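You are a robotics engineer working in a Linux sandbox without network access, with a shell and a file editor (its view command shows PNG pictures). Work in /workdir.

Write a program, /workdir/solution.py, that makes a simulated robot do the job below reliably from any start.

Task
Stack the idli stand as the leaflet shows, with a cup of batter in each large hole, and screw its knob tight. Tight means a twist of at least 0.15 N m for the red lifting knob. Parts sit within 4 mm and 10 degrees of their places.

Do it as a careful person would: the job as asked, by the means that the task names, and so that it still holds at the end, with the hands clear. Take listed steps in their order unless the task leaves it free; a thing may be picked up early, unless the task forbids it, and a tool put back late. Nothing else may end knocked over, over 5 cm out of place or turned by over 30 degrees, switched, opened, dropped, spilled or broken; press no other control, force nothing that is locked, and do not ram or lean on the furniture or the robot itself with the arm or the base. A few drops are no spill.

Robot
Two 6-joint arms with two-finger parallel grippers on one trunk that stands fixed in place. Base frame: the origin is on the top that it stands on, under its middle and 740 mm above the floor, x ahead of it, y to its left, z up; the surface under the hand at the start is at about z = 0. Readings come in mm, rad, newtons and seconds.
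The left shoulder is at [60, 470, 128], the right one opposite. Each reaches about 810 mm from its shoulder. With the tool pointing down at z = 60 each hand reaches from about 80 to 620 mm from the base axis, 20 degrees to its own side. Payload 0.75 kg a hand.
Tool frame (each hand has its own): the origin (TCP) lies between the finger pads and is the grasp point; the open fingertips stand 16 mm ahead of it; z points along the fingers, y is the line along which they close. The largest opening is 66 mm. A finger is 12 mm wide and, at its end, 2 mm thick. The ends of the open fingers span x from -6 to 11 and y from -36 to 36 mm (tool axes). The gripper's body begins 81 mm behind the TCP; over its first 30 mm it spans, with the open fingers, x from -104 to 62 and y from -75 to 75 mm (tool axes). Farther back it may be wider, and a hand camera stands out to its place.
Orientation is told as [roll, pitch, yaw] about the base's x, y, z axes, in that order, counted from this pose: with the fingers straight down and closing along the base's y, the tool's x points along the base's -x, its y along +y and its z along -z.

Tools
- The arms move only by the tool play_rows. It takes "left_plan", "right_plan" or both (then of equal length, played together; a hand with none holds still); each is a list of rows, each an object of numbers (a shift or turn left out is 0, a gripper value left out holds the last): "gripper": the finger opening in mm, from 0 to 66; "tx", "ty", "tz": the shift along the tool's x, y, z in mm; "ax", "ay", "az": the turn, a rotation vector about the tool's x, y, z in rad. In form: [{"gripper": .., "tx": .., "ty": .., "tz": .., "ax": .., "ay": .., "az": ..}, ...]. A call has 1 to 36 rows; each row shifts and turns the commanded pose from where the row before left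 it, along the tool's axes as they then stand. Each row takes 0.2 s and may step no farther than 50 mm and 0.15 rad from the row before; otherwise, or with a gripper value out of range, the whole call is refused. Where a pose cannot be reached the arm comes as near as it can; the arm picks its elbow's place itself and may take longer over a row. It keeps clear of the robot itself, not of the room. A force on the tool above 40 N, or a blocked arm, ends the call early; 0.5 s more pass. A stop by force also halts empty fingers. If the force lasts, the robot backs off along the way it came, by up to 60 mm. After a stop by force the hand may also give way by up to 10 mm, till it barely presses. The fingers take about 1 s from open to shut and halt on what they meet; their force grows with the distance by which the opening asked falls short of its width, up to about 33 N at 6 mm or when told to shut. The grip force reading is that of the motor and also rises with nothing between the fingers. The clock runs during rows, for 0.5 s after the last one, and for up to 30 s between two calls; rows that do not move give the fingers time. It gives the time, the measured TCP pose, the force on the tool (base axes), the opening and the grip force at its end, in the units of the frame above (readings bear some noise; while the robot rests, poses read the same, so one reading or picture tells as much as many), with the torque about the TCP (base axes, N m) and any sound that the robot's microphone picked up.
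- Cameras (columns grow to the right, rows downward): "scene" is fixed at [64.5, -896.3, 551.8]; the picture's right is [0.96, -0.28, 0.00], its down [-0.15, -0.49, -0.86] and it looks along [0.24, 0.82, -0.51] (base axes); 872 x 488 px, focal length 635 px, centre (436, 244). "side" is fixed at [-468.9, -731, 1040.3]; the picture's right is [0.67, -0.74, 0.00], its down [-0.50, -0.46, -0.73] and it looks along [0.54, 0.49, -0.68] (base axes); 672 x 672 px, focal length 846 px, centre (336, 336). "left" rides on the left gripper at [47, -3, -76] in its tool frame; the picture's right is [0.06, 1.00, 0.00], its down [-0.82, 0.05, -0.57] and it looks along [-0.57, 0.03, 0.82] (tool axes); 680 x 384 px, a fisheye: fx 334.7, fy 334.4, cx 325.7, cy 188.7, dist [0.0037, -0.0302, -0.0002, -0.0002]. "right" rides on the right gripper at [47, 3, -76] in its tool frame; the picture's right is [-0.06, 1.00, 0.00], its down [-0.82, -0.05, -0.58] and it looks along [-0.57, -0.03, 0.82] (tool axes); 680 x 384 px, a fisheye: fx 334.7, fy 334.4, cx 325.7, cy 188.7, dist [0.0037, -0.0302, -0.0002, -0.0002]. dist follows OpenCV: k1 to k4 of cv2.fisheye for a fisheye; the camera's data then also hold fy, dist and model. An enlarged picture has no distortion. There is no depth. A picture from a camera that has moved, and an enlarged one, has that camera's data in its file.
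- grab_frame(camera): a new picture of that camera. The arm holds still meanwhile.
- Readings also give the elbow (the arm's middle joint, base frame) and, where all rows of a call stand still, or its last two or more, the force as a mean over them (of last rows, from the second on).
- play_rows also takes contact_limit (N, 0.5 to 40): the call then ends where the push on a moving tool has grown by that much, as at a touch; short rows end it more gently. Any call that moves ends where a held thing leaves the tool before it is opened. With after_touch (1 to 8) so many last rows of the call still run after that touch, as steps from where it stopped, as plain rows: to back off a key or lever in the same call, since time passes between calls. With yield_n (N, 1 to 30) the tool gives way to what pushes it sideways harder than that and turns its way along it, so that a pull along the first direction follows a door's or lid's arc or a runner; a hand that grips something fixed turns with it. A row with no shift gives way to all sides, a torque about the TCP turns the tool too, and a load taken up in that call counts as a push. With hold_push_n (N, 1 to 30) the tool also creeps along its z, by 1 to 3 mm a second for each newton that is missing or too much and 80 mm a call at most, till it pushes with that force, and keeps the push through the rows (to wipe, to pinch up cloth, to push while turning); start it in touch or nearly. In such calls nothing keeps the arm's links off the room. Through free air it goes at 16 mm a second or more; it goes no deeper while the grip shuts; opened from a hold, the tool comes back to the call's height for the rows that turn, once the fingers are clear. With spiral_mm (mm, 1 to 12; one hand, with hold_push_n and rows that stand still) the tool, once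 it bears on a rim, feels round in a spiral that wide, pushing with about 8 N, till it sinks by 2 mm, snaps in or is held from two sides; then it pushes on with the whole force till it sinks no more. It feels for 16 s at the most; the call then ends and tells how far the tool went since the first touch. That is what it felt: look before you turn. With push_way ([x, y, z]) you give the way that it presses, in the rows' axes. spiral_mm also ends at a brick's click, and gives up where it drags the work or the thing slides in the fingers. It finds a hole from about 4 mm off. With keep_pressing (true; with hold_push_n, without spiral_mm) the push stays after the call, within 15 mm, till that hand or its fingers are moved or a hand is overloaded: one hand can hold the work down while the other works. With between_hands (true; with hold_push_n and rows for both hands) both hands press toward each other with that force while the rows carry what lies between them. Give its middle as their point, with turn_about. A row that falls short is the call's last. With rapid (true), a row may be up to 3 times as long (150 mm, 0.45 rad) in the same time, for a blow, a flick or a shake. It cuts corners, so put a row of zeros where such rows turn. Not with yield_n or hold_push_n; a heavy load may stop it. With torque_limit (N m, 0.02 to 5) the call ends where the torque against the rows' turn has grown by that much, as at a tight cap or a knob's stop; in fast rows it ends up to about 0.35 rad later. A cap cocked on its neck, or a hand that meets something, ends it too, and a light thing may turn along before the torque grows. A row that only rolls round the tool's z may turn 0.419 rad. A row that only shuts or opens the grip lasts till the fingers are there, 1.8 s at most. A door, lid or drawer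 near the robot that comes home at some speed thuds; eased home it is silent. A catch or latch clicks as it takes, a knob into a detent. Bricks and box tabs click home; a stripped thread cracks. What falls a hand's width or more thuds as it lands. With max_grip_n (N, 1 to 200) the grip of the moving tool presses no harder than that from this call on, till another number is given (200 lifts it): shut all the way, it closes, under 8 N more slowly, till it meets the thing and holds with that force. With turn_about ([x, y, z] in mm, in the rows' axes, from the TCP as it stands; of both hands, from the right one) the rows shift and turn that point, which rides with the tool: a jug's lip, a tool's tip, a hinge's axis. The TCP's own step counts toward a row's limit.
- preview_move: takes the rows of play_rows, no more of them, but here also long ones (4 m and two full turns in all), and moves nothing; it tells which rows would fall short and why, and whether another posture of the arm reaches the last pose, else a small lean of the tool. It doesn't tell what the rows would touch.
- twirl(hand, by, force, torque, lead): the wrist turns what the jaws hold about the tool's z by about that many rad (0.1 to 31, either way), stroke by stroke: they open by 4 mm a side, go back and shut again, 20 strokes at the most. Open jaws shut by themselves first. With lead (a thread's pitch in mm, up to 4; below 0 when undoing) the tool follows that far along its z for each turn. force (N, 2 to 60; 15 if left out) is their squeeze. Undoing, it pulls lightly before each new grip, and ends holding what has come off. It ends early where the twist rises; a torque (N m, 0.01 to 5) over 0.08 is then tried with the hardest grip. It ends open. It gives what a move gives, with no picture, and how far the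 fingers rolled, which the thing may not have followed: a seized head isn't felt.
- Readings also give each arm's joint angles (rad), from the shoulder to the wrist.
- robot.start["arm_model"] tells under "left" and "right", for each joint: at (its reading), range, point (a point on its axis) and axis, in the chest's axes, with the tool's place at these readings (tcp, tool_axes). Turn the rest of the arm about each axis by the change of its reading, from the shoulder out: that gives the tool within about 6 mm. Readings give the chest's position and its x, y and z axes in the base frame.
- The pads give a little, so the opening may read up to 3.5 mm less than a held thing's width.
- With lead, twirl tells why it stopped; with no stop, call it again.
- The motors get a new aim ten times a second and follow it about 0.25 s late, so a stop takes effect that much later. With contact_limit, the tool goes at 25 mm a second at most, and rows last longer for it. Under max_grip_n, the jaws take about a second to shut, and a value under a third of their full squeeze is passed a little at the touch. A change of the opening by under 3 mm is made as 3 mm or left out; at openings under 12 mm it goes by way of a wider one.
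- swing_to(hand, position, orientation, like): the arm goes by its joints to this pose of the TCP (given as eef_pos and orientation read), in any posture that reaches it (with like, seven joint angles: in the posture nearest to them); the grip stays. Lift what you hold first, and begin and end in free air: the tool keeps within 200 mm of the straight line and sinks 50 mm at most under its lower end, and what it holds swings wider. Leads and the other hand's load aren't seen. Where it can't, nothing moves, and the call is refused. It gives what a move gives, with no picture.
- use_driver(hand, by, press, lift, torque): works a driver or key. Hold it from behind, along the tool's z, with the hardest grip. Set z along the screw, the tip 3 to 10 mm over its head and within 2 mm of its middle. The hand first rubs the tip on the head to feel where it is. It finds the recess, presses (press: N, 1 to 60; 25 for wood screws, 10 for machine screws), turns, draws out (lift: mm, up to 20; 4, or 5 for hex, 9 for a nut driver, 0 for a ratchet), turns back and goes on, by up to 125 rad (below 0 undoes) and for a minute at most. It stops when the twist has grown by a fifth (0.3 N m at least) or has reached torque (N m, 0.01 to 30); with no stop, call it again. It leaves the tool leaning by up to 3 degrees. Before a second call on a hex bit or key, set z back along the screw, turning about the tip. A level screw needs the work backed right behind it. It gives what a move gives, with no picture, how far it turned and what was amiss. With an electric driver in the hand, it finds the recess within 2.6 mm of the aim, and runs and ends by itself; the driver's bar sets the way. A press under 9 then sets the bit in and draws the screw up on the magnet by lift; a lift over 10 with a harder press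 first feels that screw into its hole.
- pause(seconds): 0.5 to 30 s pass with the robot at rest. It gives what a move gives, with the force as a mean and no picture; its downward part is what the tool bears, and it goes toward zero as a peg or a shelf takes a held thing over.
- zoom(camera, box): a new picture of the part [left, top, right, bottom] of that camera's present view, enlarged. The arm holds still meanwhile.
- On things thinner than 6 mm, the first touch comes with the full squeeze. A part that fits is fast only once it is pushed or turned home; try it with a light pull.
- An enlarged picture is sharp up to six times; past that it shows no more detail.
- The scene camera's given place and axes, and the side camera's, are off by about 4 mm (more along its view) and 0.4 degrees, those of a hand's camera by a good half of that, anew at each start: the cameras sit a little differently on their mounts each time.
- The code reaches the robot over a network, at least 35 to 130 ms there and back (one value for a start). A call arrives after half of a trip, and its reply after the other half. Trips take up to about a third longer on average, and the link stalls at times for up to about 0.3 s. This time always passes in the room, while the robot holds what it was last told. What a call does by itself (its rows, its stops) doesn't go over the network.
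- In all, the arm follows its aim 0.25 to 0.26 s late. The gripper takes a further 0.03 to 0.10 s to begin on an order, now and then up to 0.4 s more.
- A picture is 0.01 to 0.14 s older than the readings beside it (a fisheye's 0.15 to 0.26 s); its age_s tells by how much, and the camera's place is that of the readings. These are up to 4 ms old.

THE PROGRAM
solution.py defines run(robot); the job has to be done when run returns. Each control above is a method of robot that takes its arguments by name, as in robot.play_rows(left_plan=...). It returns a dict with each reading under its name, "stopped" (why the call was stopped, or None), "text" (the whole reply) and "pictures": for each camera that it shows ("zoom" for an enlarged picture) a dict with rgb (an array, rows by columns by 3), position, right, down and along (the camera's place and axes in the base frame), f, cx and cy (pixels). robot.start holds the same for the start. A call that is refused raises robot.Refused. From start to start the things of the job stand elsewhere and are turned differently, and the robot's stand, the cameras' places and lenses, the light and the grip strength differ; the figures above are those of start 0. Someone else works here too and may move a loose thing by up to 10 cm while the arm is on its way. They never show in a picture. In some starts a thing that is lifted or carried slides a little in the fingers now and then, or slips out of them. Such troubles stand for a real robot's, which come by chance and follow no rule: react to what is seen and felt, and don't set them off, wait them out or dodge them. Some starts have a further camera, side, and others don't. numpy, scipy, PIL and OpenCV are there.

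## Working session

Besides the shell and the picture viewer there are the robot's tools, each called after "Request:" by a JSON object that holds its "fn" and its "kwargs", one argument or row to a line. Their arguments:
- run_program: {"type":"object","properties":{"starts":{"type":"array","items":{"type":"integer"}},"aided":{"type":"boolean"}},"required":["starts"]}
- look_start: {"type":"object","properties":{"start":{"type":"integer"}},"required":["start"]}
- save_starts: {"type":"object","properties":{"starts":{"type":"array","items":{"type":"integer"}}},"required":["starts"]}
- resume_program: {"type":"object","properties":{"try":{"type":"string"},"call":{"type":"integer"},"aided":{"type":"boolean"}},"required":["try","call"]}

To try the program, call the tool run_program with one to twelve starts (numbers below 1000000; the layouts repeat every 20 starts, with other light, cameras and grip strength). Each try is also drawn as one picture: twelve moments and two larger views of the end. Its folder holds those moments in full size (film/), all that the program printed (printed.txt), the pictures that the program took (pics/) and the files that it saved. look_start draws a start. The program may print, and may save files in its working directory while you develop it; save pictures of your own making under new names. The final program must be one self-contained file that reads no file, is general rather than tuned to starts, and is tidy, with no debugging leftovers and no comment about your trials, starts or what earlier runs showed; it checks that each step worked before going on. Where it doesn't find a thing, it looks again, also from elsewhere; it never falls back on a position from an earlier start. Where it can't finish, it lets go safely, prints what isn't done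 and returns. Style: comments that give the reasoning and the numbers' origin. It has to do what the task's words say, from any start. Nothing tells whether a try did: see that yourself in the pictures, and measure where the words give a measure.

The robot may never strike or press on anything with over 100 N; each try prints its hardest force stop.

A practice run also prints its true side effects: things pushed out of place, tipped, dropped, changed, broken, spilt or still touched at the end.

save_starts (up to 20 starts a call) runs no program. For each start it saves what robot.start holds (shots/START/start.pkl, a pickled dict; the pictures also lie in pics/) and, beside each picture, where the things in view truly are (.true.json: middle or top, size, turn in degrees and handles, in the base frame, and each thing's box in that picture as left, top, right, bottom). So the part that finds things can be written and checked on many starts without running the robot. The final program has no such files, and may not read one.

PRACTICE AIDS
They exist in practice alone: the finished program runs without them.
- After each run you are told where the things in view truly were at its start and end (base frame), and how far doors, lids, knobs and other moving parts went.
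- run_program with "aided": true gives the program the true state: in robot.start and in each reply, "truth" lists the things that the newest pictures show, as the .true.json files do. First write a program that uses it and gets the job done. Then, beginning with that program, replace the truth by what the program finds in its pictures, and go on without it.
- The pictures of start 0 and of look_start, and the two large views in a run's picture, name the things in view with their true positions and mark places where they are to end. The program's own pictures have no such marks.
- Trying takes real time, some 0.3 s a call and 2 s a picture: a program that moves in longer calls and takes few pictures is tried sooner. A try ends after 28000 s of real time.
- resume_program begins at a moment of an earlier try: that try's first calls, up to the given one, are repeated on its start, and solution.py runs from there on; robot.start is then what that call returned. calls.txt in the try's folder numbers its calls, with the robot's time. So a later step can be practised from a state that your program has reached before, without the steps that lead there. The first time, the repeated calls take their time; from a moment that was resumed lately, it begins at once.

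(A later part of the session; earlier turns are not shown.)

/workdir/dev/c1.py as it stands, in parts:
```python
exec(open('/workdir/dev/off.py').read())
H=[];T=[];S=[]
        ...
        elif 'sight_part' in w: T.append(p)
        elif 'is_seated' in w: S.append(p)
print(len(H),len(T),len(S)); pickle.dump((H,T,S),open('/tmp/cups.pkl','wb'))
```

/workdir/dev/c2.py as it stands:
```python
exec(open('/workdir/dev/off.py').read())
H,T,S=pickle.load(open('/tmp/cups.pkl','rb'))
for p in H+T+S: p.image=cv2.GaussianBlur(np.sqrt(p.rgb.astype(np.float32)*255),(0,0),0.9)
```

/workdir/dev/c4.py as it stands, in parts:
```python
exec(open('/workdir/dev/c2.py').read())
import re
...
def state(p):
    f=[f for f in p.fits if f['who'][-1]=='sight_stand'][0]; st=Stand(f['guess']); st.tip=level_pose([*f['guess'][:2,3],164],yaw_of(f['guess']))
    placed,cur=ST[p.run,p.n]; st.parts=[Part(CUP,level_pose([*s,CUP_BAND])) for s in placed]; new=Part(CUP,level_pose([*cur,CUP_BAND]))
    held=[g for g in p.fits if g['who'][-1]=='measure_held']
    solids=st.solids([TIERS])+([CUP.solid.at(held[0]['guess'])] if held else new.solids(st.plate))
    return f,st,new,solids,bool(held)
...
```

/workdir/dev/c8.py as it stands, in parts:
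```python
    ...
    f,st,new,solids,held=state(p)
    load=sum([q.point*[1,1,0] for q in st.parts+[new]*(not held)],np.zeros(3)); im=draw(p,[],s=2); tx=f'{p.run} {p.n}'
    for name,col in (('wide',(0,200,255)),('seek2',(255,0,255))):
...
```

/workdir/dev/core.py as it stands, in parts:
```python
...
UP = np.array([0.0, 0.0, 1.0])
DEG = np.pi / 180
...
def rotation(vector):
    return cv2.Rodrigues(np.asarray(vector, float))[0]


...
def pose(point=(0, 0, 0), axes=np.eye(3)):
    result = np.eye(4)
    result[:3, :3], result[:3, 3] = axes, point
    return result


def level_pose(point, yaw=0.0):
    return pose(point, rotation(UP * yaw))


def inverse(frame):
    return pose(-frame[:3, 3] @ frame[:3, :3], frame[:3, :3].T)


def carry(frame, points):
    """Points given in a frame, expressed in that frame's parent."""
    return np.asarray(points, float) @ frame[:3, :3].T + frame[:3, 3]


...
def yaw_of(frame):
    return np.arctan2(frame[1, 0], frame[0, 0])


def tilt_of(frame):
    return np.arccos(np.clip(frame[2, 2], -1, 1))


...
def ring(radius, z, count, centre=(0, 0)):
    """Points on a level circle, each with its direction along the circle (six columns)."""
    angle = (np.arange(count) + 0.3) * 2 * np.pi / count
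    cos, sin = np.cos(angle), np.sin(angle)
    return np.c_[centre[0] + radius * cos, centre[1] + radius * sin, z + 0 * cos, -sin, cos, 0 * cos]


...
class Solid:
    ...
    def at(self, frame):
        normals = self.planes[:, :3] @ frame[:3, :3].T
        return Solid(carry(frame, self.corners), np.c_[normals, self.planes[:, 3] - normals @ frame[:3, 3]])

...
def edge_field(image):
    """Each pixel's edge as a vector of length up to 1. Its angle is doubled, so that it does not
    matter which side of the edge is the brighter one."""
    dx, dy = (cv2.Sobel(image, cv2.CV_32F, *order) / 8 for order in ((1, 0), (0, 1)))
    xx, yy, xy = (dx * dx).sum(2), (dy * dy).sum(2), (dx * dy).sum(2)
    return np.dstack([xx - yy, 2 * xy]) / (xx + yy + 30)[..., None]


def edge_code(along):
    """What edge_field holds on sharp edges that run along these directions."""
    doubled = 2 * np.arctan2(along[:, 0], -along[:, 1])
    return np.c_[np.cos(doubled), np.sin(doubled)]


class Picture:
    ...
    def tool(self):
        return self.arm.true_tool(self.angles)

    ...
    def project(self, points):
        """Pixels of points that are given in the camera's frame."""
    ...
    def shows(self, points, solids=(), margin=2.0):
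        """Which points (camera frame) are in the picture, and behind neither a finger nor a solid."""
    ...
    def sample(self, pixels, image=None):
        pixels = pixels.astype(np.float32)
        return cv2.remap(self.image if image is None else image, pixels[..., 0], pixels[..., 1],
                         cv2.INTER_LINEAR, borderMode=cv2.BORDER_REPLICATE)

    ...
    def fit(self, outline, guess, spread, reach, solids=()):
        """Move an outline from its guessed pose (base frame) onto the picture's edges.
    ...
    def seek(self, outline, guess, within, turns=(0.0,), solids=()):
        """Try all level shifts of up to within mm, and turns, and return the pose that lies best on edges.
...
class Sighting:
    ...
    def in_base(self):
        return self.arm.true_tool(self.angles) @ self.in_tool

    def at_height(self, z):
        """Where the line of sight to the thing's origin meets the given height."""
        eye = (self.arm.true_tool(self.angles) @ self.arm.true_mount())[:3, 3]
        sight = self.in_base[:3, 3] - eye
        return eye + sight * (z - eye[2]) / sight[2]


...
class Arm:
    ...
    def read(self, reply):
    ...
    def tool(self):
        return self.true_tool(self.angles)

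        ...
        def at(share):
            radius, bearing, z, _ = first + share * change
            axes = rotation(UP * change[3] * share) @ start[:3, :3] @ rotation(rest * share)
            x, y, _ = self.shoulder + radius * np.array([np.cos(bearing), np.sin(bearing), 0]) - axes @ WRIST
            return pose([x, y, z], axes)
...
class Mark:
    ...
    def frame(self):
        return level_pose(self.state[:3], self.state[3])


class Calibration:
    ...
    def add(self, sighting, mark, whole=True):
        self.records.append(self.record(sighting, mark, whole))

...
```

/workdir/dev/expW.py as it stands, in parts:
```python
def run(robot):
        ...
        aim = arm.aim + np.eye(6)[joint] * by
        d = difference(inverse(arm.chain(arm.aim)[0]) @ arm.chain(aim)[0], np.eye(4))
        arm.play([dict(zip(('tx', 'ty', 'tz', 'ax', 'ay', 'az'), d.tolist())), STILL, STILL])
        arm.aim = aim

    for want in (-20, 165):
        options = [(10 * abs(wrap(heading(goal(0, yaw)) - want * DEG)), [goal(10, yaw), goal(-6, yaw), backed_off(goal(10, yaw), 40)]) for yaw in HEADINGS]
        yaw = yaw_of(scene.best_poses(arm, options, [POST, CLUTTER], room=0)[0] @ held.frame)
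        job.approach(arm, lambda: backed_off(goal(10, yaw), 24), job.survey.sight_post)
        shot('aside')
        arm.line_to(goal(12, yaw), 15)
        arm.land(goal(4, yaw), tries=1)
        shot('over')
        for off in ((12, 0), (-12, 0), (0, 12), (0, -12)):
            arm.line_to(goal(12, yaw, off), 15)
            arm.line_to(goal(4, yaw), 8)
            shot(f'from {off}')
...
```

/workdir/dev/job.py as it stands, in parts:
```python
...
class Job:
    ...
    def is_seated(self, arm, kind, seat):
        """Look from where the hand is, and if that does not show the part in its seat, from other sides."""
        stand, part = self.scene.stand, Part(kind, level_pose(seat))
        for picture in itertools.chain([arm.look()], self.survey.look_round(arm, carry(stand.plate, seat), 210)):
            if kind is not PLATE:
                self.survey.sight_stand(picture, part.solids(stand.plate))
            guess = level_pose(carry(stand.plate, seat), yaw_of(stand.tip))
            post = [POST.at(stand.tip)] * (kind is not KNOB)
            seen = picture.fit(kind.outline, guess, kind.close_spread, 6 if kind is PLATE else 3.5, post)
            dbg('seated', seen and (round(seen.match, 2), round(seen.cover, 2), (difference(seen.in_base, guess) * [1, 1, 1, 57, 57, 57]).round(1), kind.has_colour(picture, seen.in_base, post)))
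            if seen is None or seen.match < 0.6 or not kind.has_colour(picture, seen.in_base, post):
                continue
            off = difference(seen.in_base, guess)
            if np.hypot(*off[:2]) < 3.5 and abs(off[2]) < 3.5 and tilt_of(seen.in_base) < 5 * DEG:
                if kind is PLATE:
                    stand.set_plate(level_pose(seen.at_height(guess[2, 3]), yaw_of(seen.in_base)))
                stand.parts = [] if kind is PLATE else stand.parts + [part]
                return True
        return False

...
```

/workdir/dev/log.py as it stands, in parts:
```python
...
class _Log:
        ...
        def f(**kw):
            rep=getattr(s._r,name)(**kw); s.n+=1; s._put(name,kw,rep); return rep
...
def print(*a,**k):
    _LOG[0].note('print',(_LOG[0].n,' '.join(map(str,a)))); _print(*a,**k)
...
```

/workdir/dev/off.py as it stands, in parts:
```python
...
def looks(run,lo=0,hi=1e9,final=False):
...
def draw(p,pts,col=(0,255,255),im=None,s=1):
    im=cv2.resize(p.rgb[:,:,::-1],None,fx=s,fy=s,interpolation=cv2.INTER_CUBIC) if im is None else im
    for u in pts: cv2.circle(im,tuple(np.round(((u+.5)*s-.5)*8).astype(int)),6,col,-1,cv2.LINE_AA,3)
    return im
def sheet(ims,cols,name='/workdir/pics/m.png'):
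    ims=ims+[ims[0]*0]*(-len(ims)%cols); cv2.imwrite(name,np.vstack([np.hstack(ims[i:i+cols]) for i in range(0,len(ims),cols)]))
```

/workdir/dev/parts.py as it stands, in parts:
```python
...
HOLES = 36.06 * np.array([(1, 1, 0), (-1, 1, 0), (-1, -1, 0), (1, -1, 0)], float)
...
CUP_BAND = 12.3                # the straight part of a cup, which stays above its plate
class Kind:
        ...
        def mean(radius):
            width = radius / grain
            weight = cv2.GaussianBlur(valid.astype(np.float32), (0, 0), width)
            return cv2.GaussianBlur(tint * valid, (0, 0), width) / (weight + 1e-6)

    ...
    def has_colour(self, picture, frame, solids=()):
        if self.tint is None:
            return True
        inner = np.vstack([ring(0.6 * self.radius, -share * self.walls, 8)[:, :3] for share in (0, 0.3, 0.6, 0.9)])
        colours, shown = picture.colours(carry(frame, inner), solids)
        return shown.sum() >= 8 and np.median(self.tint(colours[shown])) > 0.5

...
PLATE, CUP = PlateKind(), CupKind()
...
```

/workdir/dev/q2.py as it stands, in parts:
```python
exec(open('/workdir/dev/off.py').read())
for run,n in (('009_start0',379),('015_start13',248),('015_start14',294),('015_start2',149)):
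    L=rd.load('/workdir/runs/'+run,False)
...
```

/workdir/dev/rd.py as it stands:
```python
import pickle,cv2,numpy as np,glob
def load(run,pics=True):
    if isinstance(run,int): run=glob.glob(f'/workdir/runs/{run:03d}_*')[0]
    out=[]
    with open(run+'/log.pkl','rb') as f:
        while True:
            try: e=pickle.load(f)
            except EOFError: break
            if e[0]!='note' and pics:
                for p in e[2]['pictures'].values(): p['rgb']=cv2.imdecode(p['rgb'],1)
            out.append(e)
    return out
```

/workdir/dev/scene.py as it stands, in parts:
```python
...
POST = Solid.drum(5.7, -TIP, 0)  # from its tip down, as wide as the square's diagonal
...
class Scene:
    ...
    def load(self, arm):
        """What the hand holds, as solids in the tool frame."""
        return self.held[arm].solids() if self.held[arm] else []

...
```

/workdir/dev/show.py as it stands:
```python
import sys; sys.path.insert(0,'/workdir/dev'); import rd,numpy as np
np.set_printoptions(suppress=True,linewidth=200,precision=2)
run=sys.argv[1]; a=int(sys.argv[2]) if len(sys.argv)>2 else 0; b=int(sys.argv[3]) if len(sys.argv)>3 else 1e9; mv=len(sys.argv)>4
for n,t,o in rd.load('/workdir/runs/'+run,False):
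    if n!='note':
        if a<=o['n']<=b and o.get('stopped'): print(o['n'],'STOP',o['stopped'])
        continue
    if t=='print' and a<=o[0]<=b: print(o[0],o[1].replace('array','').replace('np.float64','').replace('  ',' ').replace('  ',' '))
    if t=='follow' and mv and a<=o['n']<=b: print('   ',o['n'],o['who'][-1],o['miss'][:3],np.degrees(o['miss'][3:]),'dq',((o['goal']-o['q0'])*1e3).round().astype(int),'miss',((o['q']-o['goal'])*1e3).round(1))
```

```bash
cd /workdir && python3 - <<'E'
import sys; sys.argv=['x']
exec(open('/workdir/dev/off.py').read())
ims=[]
for p in looks('015_start13',505,620):
    if p.fisheye is not None and ('is_seated' in p.who or 'approach' in p.who or 'look_round' in p.who):
        im=draw(p,[]); ims.append(cv2.putText(im[:300,90:590].copy(),f'{p.n}',(4,16),0,.5,(0,255,255)))
print(len(ims)); sheet(ims[:2]+ims[-7:],3)
E
```

```text
15
```

View /workdir/pics/m.png

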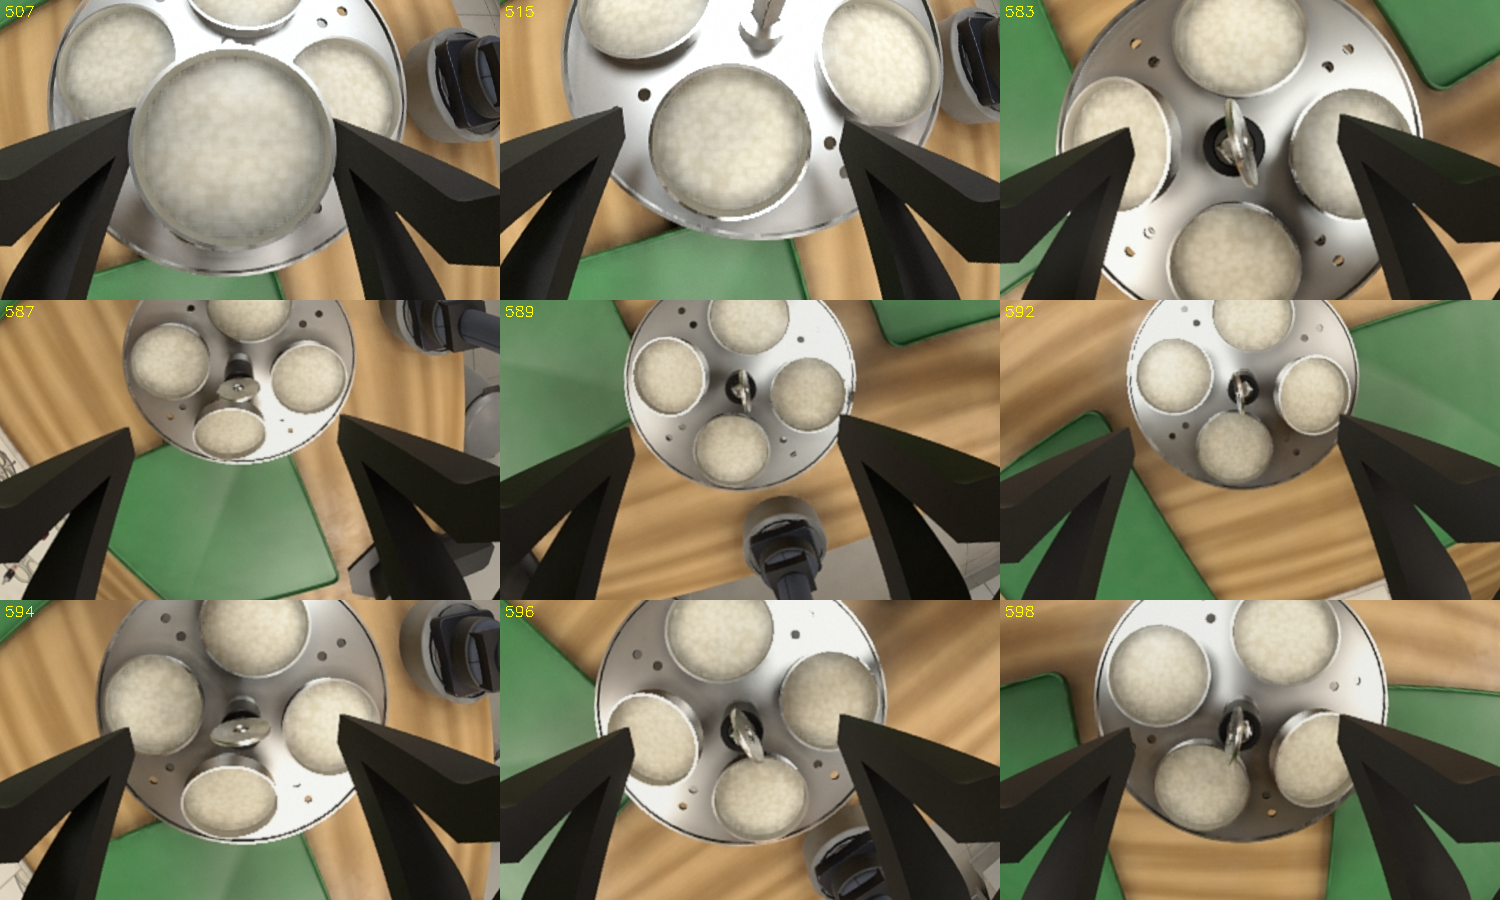

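```bash
cd /workdir && cat > dev/c9.py <<'E'
exec(open('/workdir/dev/off.py').read())
P=[p for p in looks('015_start13',415,600) if p.fisheye is not None]
B=[f for p in P if p.n==515 for f in p.fits if f['who'][-1]=='sight_stand'][0]['guess']; print(B[:3,3],np.degrees(yaw_of(B)))
for p in P:
    if p.n not in (453,455,457,477,515,583,587,589,592,594,596,598): continue
    out=[]
    for h in HOLES:
        g=B@level_pose(h+UP*CUP_BAND); best=None
        for tv in [np.zeros(3)]+list(ring(.25,0,6)[:,:3]):
            g2=p.seek(CUP.outline,pose(g[:3,3]+UP*8*np.linalg.norm(tv),rotation(tv)),6)
            s=p.fit(CUP.outline,g2,[3,3,3,.2,.2,.001],1.2)
            if s and (best is None or s.match>best.match+.03): best=s
        s=best
        out.append('      -      '*2 if s is None or s.cover<.4 else f'{s.match:.2f} {(s.in_base-g)[:3,3].round().astype(int)} {np.degrees(s.in_base[:2,2]).round().astype(int)}'.ljust(26))
    print(p.n,' | '.join(out))
print(carry(B,HOLES).round())
E
python3 dev/c9.py
```

```text
[206.27 -21.39 112.  ] 20.051731968972142
453       -            -       |       -            -       | 0.94 [-2  0 -3] [2 1]      | 0.84 [-4 -1  2] [10 -5]   
455       -            -       | 0.55 [2 2 1] [-16   7]     | 1.00 [ 0  1 -4] [ 3 -3]    | 0.92 [-3 -5 -1] [ 4 -2]   
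457       -            -       |       -            -       | 0.90 [-3  1 -3] [ 2 -3]    | 0.96 [0 0 2] [10 -3]      
477       -            -       | 0.85 [-2 -2  0] [ 0 -3]    |       -            -       |       -            -      
515 0.78 [ 3 -2  2] [0 9]      | 0.65 [0 2 0] [0 1]         |       -            -       |       -            -      
583 0.93 [ 4 -1  4] [ 2 15]    | 0.71 [1 2 1] [ 0 -1]       | 0.75 [-3  1  0] [-1  0]    | 0.78 [-2 -3  1] [-1 -1]   
587 0.83 [ 3 -3  0] [0 4]      | 0.88 [0 2 0] [4 1]         | 0.96 [-5  1  2] [-10  10]  | 0.88 [-4 -4 -1] [-7  1]   
589 0.92 [ 4 -3 -1] [3 5]      | 0.88 [3 2 3] [-15   0]     | 0.89 [-4  2  0] [-7 -3]    | 0.97 [-1 -3 -1] [5 3]     
592 0.93 [ 5 -2  1] [ 9 14]    | 0.86 [-1  2 -1] [-10 -11]  | 0.96 [-2  1 -1] [ 1 -7]    | 0.85 [-4 -3  1] [11 -6]   
594 0.88 [5 0 0] [ 5 14]       | 0.91 [ 1  2 -1] [ 4 -1]    | 0.97 [-1  0  1] [ 9 -9]    | 0.88 [-3 -4  1] [14 -3]   
596 0.92 [ 3 -3  0] [2 2]      | 0.85 [1 2 0] [2 4]         | 0.92 [-4  2  1] [1 7]      | 1.00 [-2 -3  2] [7 5]     
598 0.90 [ 6 -1  3] [ 4 13]    | 0.91 [0 3 1] [13 10]       | 0.94 [-2  1  0] [ 2 -6]    | 0.85 [-1 -4 -4] [-2  2]   
[[228.  25. 112.]
 [160.   0. 112.]
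 [185. -68. 112.]
 [253. -43. 112.]]
```

```bash
cd /workdir && cat > dev/c10.py <<'E'
exec(open('/workdir/dev/c2.py').read())
ims=[]
for p in S+H:
    if (p.run,p.n) in ((13,515),(13,507),(13,362),(1,287),(14,332),(4,299),(19,301),(2,128)):
        f=[f for f in p.fits if f['who'][-1] in('is_seated','measure_held')][0]
        c=p.project(carry(inverse(p.camera),f['base'][:3,3])); h=110 if p in H else 90
        M=np.float32([[200/h,0,200-c[0]*200/h],[0,200/h,200-c[1]*200/h]])
        ims.append(cv2.putText(cv2.warpAffine(p.rgb[:,:,::-1],M,(400,400),flags=cv2.INTER_CUBIC),f'{p.run} {p.n}',(4,16),0,.5,(0,255,255)))
sheet(ims,4)
E
python3 dev/c10.py
```

```text
(no output)
```

View /workdir/pics/m.png

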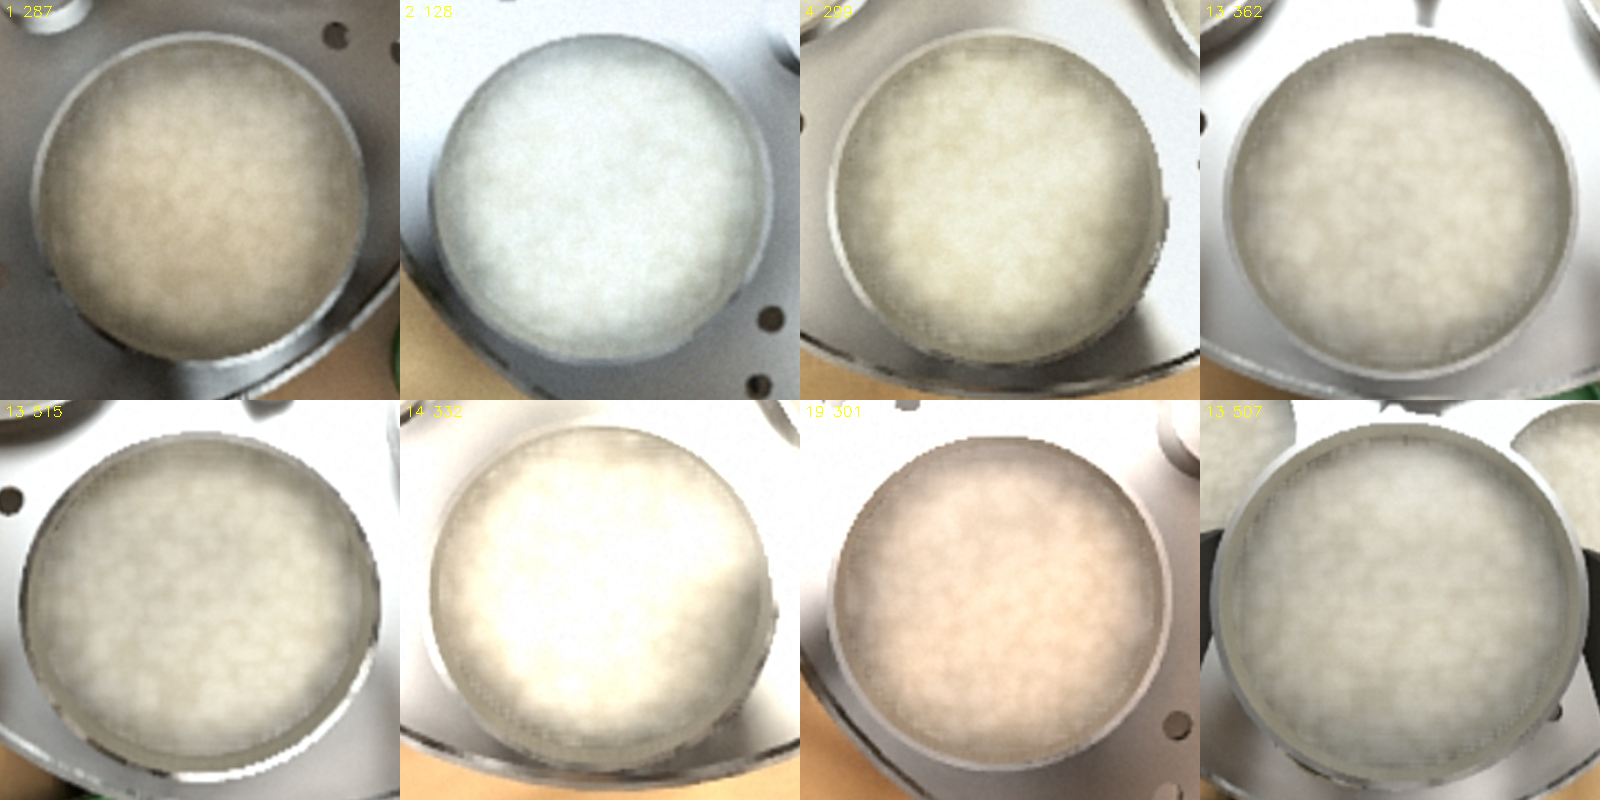

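```bash
cd /workdir && python3 - <<'E'
import sys; sys.argv=['x']
exec(open('/workdir/dev/off.py').read())
ims=[]
for run in ('015_start1','015_start14'):
  best=[]
  for p in looks(run,0,100):
    if p.arm.name!='left' or p.fisheye is None: continue
    if 'circle_stand' in p.who: best.append(p)
  for p in best[:1]+best[3:4]:
    ims.append(draw(p,[]))
sheet(ims,2)
E
```

```text
(no output)
```

View /workdir/pics/m.png

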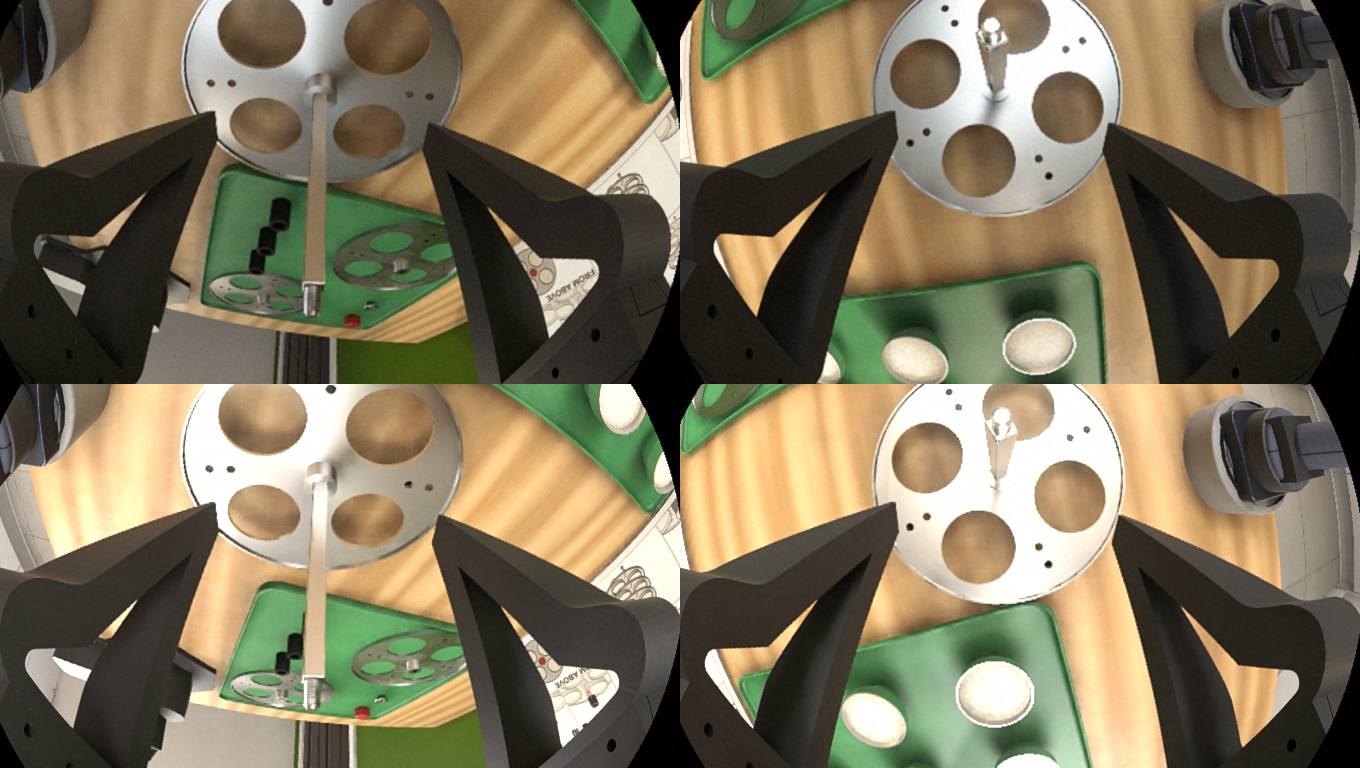

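```bash
cd /workdir && python3 - <<'E'
import json,glob
for s in range(20):
    for f in glob.glob(f'shots/{s}/pics/*scene*.true.json'):
        t=[x for x in json.load(open(f))['things'] if 'cup' in x['name']]
        if t:
            b=max(t,key=lambda x:x['box'][2]-x['box'][0]); c=json.load(open(f.replace('.true',''))); print(s,b['box'],b.get('size'),[round(v,2) for v in c.get('along',[0])])
E
```

```text
0 [347, 175, 377, 200] [58.0, 58.0, 30.0] [0.24, 0.82, -0.51]
1 [524, 183, 550, 205] [58.0, 58.0, 30.0] [-0.31, 0.76, -0.56]
2 [344, 215, 372, 236] [58.0, 58.0, 30.0] [0.23, 0.9, -0.37]Traceback (most recent call last):
  File "<stdin>", line 6, in <module>
  File "<stdin>", line 6, in <lambda>
KeyError: 'box'
```

```bash
cd /workdir && python3 - <<'E'
import json,glob,cv2,numpy as np
c=[]
for s in range(20):
    for f in glob.glob(f'shots/{s}/pics/*.true.json'):
        if 'left' in f or 'right' in f: continue
        cam=json.load(open(f.replace('.true','')))
        for x in json.load(open(f))['things']:
            if 'cup' in x['name'] and 'box' in x:
                d=np.array(x['centre'])-cam['position']; e=-d[2]/np.linalg.norm(d)
                if e<.5: c.append((x['box'][2]-x['box'][0],f,x['box'],e))
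c.sort(key=lambda t:-t[0]); seen=set(); ims=[]
for w,f,b,e in c:
    if f in seen: continue
    seen.add(f); im=cv2.imread(f.replace('.true.json','.png')); x,y=(b[0]+b[2])//2,(b[1]+b[3])//2
    ims.append(cv2.resize(im[y-25:y+25,x-30:x+30],(420,350),interpolation=cv2.INTER_CUBIC)); print(w,f,round(e,2))
    if len(ims)==3: break
cv2.imwrite('pics/m.png',np.hstack(ims))
E
```

```text
34 shots/18/pics/000_scene.true.json 0.49
33 shots/15/pics/000_scene.true.json 0.48
32 shots/7/pics/000_scene.true.json 0.3
```

View /workdir/pics/m.png

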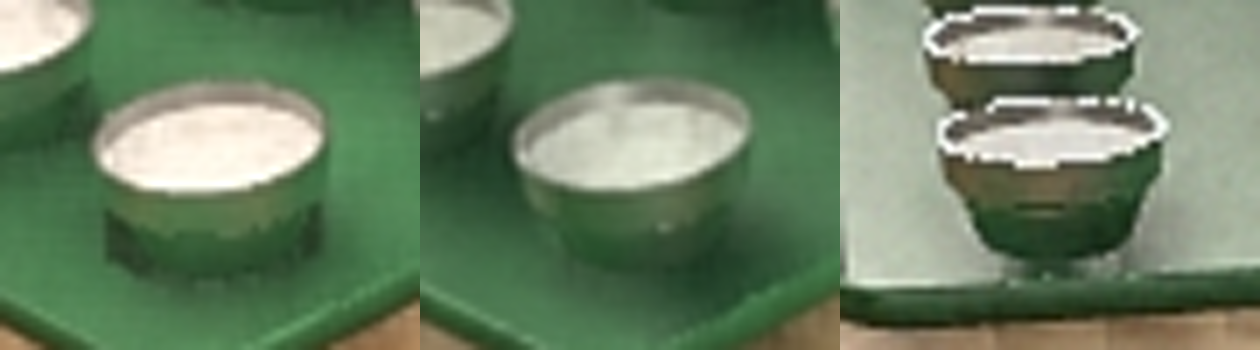

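```bash
cd /workdir
cat > dev/r1.py <<'E'
exec(open('/workdir/dev/off.py').read())
D=[]
for r in ['015_start%d'%s for s in (1,4,13,14,19)]+['016_start%d'%s for s in (13,14,19)]:
    kind=None
    for p in looks(r,100):
        if p.arm.name!='right' or p.fisheye is None: continue
        for f in p.fits:
            w=f['who'][-1]
            if w=='sight_part':
                z=f['guess'][2,3]; kind='SPACER' if z>28 else 'KNOB' if z>19 else 'WASHER' if z>10 else 'PLATE' if abs(z-7)<.7 else 'x'
            if w in('sight_part','measure_held','is_seated','grip_knob') and kind!='x':
                p.run=r; p.data=None; p.arm.robot=None; p.arm.whole_picture=None; p.arm.reply=p.arm.reply_=None; p.image=None
                D.append((kind,w,p,f)); break
pickle.dump(D,open('/tmp/right.pkl','wb')); print(len(D))
E
cat > dev/r2.py <<'E'
exec(open('/workdir/dev/off.py').read())
D=pickle.load(open('/tmp/right.pkl','rb'))
for k,w,p,f in D: p.image=cv2.GaussianBlur(np.sqrt(p.rgb.astype(np.float32)*255),(0,0),0.9)
def post(k,w,g): return [POST.at(level_pose([*g[:2,3],164]))]*(w=='is_seated' and k!='KNOB')
if __name__=='__main__':
  for kn in ('SPACER','WASHER','KNOB'):
    K=globals()[kn]
    for ww in ('sight_part','measure_held','is_seated','grip_knob'):
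        rows=[]
        for k,w,p,f in D:
            if k!=kn or w!=ww: continue
            g=f['guess']; so=post(k,w,g); sp=K.spread if w=='sight_part' else K.close_spread
            a=p.fit(K.outline,g,sp,3.5,so); b=p.fit(K.outline,p.seek(K.outline,g,5,solids=so),sp,1.2,so)
            if a and b: rows.append((a.match,b.match,np.linalg.norm(a.at_height(g[2,3])-b.at_height(g[2,3])),a.in_base[2,3]-g[2,3],b.in_base[2,3]-g[2,3],K.has_colour(p,b.in_base,so),np.degrees(tilt_of(b.in_base)),int(p.run[9:])*1000+p.n))
        if rows:
            R=np.array(rows); q=lambda i,ps=(0,20,50):np.percentile(R[:,i],ps)
            print(kn,ww,len(R),'wide',q(0),'seek',q(1),'apart',q(2,(50,90,100)),'dz',q(4,(0,50,100)).round(1),'colour',R[:,5].mean().round(2),'tilt',q(6,(50,100)).round(1),'low',R[R[:,1]<.6,7].astype(int))
E
python3 dev/r1.py; python3 dev/r2.py
```

```text
145
SPACER sight_part 14 wide [0.   0.89 0.91] seek [0.   0.88 0.92] apart [0.   0.01 3.58] dz [-0. -0.  0.] colour 0.93 tilt [0. 0.] low [14190]
SPACER measure_held 14 wide [0.51 0.8  0.89] seek [0.79 0.85 0.89] apart [0.01 0.01 3.66] dz [-2.6 -1.7  0.8] colour 0.0 tilt [0.4 0.8] low []
SPACER is_seated 25 wide [0.67 0.87 0.91] seek [0.68 0.87 0.91] apart [0.03 0.16 2.43] dz [-3.5 -2.6 -0.3] colour 0.56 tilt [0.8 2.7] low []
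WASHER sight_part 7 wide [0.84 0.92 0.97] seek [0.84 0.91 0.97] apart [0.01 0.05 0.08] dz [-0. -0.  0.] colour 1.0 tilt [0. 0.] low []
WASHER measure_held 15 wide [0.71 0.78 0.83] seek [0.72 0.77 0.81] apart [0.02 0.15 0.79] dz [-0. -0.  0.] colour 1.0 tilt [0.2 0.6] low []
WASHER is_seated 7 wide [0.33 0.37 0.48] seek [0.38 0.41 0.67] apart [1.67 6.53 7.99] dz [-0.  0.  0.] colour 1.0 tilt [0. 0.] low [13583 13589 13592]
KNOB sight_part 3 wide [0.83 0.83 0.83] seek [0.78 0.79 0.8 ] apart [0.04 0.04 0.04] dz [-0.  0.  0.] colour 1.0 tilt [0. 0.] low []
KNOB measure_held 6 wide [0.67 0.78 0.78] seek [0.64 0.75 0.81] apart [0.04 0.06 0.06] dz [-1.2  0.3  1. ] colour 1.0 tilt [0.7 0.9] low []
KNOB is_seated 9 wide [0.2  0.37 0.47] seek [0.39 0.57 0.81] apart [2.68 7.05 7.75] dz [-0.8  0.8  2.3] colour 0.56 tilt [0.2 1.3] low [19701 19703 19705 19707]
KNOB grip_knob 16 wide [0.78 0.8  0.84] seek [0.77 0.8  0.84] apart [0.03 0.09 0.28] dz [-1.3 -0.7  2.8] colour 1.0 tilt [0.4 0.9] low []
```

```bash
cd /workdir && cat > dev/c11.py <<'E'
exec(open('/workdir/dev/c2.py').read())
rows=[]
for p in S:
    f=[f for f in p.fits if f['who'][-1]=='is_seated'][0]; g=f['guess']
    if 'look_round' in p.who: continue
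    field=edge_field(p.image); ax=p.tool[:3,1]; ms=[]; g0=p.seek(CUP.outline,g,5)
    for a in (0,-18,-14,-10,10,14,18):
        g2=p.seek(CUP.outline,pose(g0[:3,3],rotation(ax*a*DEG)),3)
        s=p.fit(CUP.outline,g2,CUP.close_spread,.8)
        m=CUP.rim; P=carry(s.frame,m[:,:3]); px=p.project(P); al=p.project(P+.05*m[:,3:]@s.frame[:3,:3].T)-px
        ms.append((p.sample(px[None],field)[0]*edge_code(al)).sum(1)[p.shows(P)].mean())
    rows.append((p.run,p.n,max(ms[1:])/ms[0],*ms))
R=np.array(rows); print(len(R),np.percentile(R[:,2],[10,50,90])); print(R[np.argsort(-R[:,2])[:7]])
E
python3 dev/c11.py
```

```text
55 [0.98 1.03 1.09]
[[ 14.   402.     1.31   0.48   0.51   0.57   0.63   0.62   0.54   0.51]
 [  1.   267.     1.27   0.48   0.6    0.53   0.51   0.55   0.56   0.62]
 [ 14.   260.     1.21   0.48   0.58   0.58   0.49   0.5    0.56   0.58]
 [  4.   366.     1.14   0.49   0.55   0.53   0.54   0.5    0.56   0.56]
 [ 14.   424.     1.11   0.7    0.73   0.77   0.71   0.7    0.75   0.71]
 [ 14.   444.     1.09   0.5    0.53   0.55   0.51   0.52   0.51   0.44]
 [ 14.   313.     1.08   0.54   0.53   0.58   0.54   0.55   0.56   0.49]]
```

```bash
cd /workdir && for s in 1 4 13 14 19; do echo == $s; python3 dev/show.py 015_start$s | grep -E "THREAD| stage | over |pressed" | sed 's/[][]/ /g' | awk '/THREAD/{printf "\n%s ",$3} / over /{printf "o(%.1f,%.1f,%.1f) ",$3,$4,$5} / stage /{printf "%d:%.1f ",$3,$6} /pressed/{printf "p(%.1f,%.1f,%.1f) ",$3,$4,$5} END {print ""}' | grep -v '^$'; done; cat dev/w5.py | head -30
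```

```text
== 1
spacer o(0.5,-0.1,0.2) 184:-2.2 172:3.0 91:2.3 
plate o(0.3,-0.4,0.2) 160:1.2 148:1.7 78:2.0 
spacer o(-1.3,-0.7,-1.7) 184:0.2 172:-0.0 110:0.4 
plate o(-0.5,-0.3,0.3) 160:1.3 148:0.5 113:2.2 
spacer o(0.4,0.1,1.9) 184:-1.0 172:1.7 154:0.2 
washer o(0.2,-0.5,0.1) 159:1.4 156:2.4 p(2.6,-3.6,0.3) p(1.2,3.6,-0.6) p(2.0,-4.9,-0.1) p(0.3,0.6,-3.5) 
== 4
spacer o(-0.0,0.2,1.8) 184:-0.6 172:0.4 91:0.6 
plate o(-0.1,0.5,0.3) 160:-0.7 148:-3.3 78:-1.4 
== 13
spacer o(0.5,-1.1,1.6) 184:0.8 172:0.2 91:1.6 
plate o(0.2,-0.1,0.9) 160:-0.3 148:1.0 78:1.6 
spacer o(0.1,0.3,0.1) 184:1.1 172:3.0 110:2.3 
plate o(0.5,-0.0,0.4) 160:-1.3 148:-1.0 113:0.3 
spacer o(-0.3,-0.3,0.3) 184:0.6 172:2.7 154:2.6 
washer o(0.1,0.3,0.2) 159:7.8 
washer o(0.1,0.4,-0.8) 159:9.0 
washer o(-0.4,-0.2,1.2) 
washer 
washer 
washer 
washer 
== 14
spacer 
spacer o(-0.1,-0.1,0.0) 184:0.1 172:-1.4 91:1.0 
plate o(-0.3,-0.5,-0.7) 160:0.0 148:0.0 78:0.9 
spacer o(-0.3,-0.6,0.1) 184:-0.4 172:-0.8 110:2.3 
plate o(0.6,-0.2,0.1) 160:-1.1 148:1.1 113:0.8 
spacer o(0.1,0.6,0.0) 184:1.3 172:0.9 154:1.1 
washer o(-0.2,0.7,1.4) 159:7.0 
washer o(0.2,0.3,1.2) 159:-2.4 156:-0.1 p(3.6,-4.4,1.5) p(1.0,2.4,1.4) p(2.4,-4.8,1.3) p(1.9,2.6,-1.9) 
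== 19
spacer o(-0.6,0.2,0.8) 184:-1.1 172:-0.0 91:0.8 
plate o(-0.5,0.5,0.4) 160:0.8 148:4.5 
plate o(-0.1,0.4,-0.1) 160:0.4 148:0.3 78:2.3 
spacer o(-0.2,-0.5,-1.7) 184:1.3 172:-0.2 110:4.7 
spacer o(0.7,-0.1,0.2) 184:-0.5 172:1.9 110:2.2 
plate o(-0.4,0.3,-1.3) 160:5.6 
plate o(0.6,-0.0,-1.3) 160:0.4 148:1.7 113:3.1 
spacer o(-0.0,0.1,-0.1) 184:-0.1 172:-2.2 154:2.3 
washer o(0.5,0.5,-0.8) 159:6.1 
washer o(0.1,-0.2,-0.9) 159:6.1 
washer o(0.1,0.6,-0.4) 159:-0.3 156:0.8 p(2.7,-4.6,0.8) p(0.8,5.2,-0.7) p(3.1,-4.5,0.8) p(4.0,10.5,-4.9) 
exec(open('/workdir/dev/off.py').read())
from scipy.optimize import least_squares
for run in ('016_start13','016_start19','015_start1','015_start14'):
    L=rd.load('/workdir/runs/'+run,False); last=None; D={'left':[],'right':[]}; lk=None
    r=_R(); r.start=L[0][2]; r.start={**r.start,'pictures':{c:{**p,'rgb':cv2.imdecode(p['rgb'],1)} for c,p in r.start['pictures'].items()}}
    for i,(n,t,o) in enumerate(L):
        if n=='note': continue
        if 'left_eef_pos' in o: last=o
        if n in('grab_frame','zoom','start'):
            for c in ([t['camera']] if n!='start' else ['left','right']):
                p=o['pictures'][c if n!='zoom' else 'zoom']
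                T=pose(last[c+'_eef_pos'],Rotation.from_euler('xyz',last[c+'_orientation']).as_matrix()@FINGERS_DOWN)
                D[c].append((T,camera_pose(p),np.array(last[c+'_joint angles'])[[0,1,3,4,5,6]],n))
    for c,d in D.items():
        M0=inverse(d[0][0])@d[0][1]
        def res(x):
            B=pose(x[:3],rotation(x[3:6])); M=M0@pose(x[6:9],rotation(x[9:12]))
            return np.array([difference(C,B@T@M)*[1,1,1,300,300,300] for T,C,_,_ in d])
        s=least_squares(lambda x:res(x).ravel(),np.zeros(12),loss='soft_l1',f_scale=.5)
        print(run,c,len(d),'base',s.x[:3],s.x[3:6]*1e3,'mount',(M0@pose(s.x[6:9]))[:3,3],'rms',res(s.x).std(0),'start res',res(s.x)[0])
        a=Arm(r,c); E=np.array([difference(T,a.chain(q)[0])*[1,1,1,1e3,1e3,1e3] for T,C,q,_ in d]); print('      tool - FK mean',E.mean(0),'sd',E.std(0))
print(L[0][2]['pictures']['left'].keys()); print([o for n,t,o in L if n=='grab_frame'][3]['text'])
```

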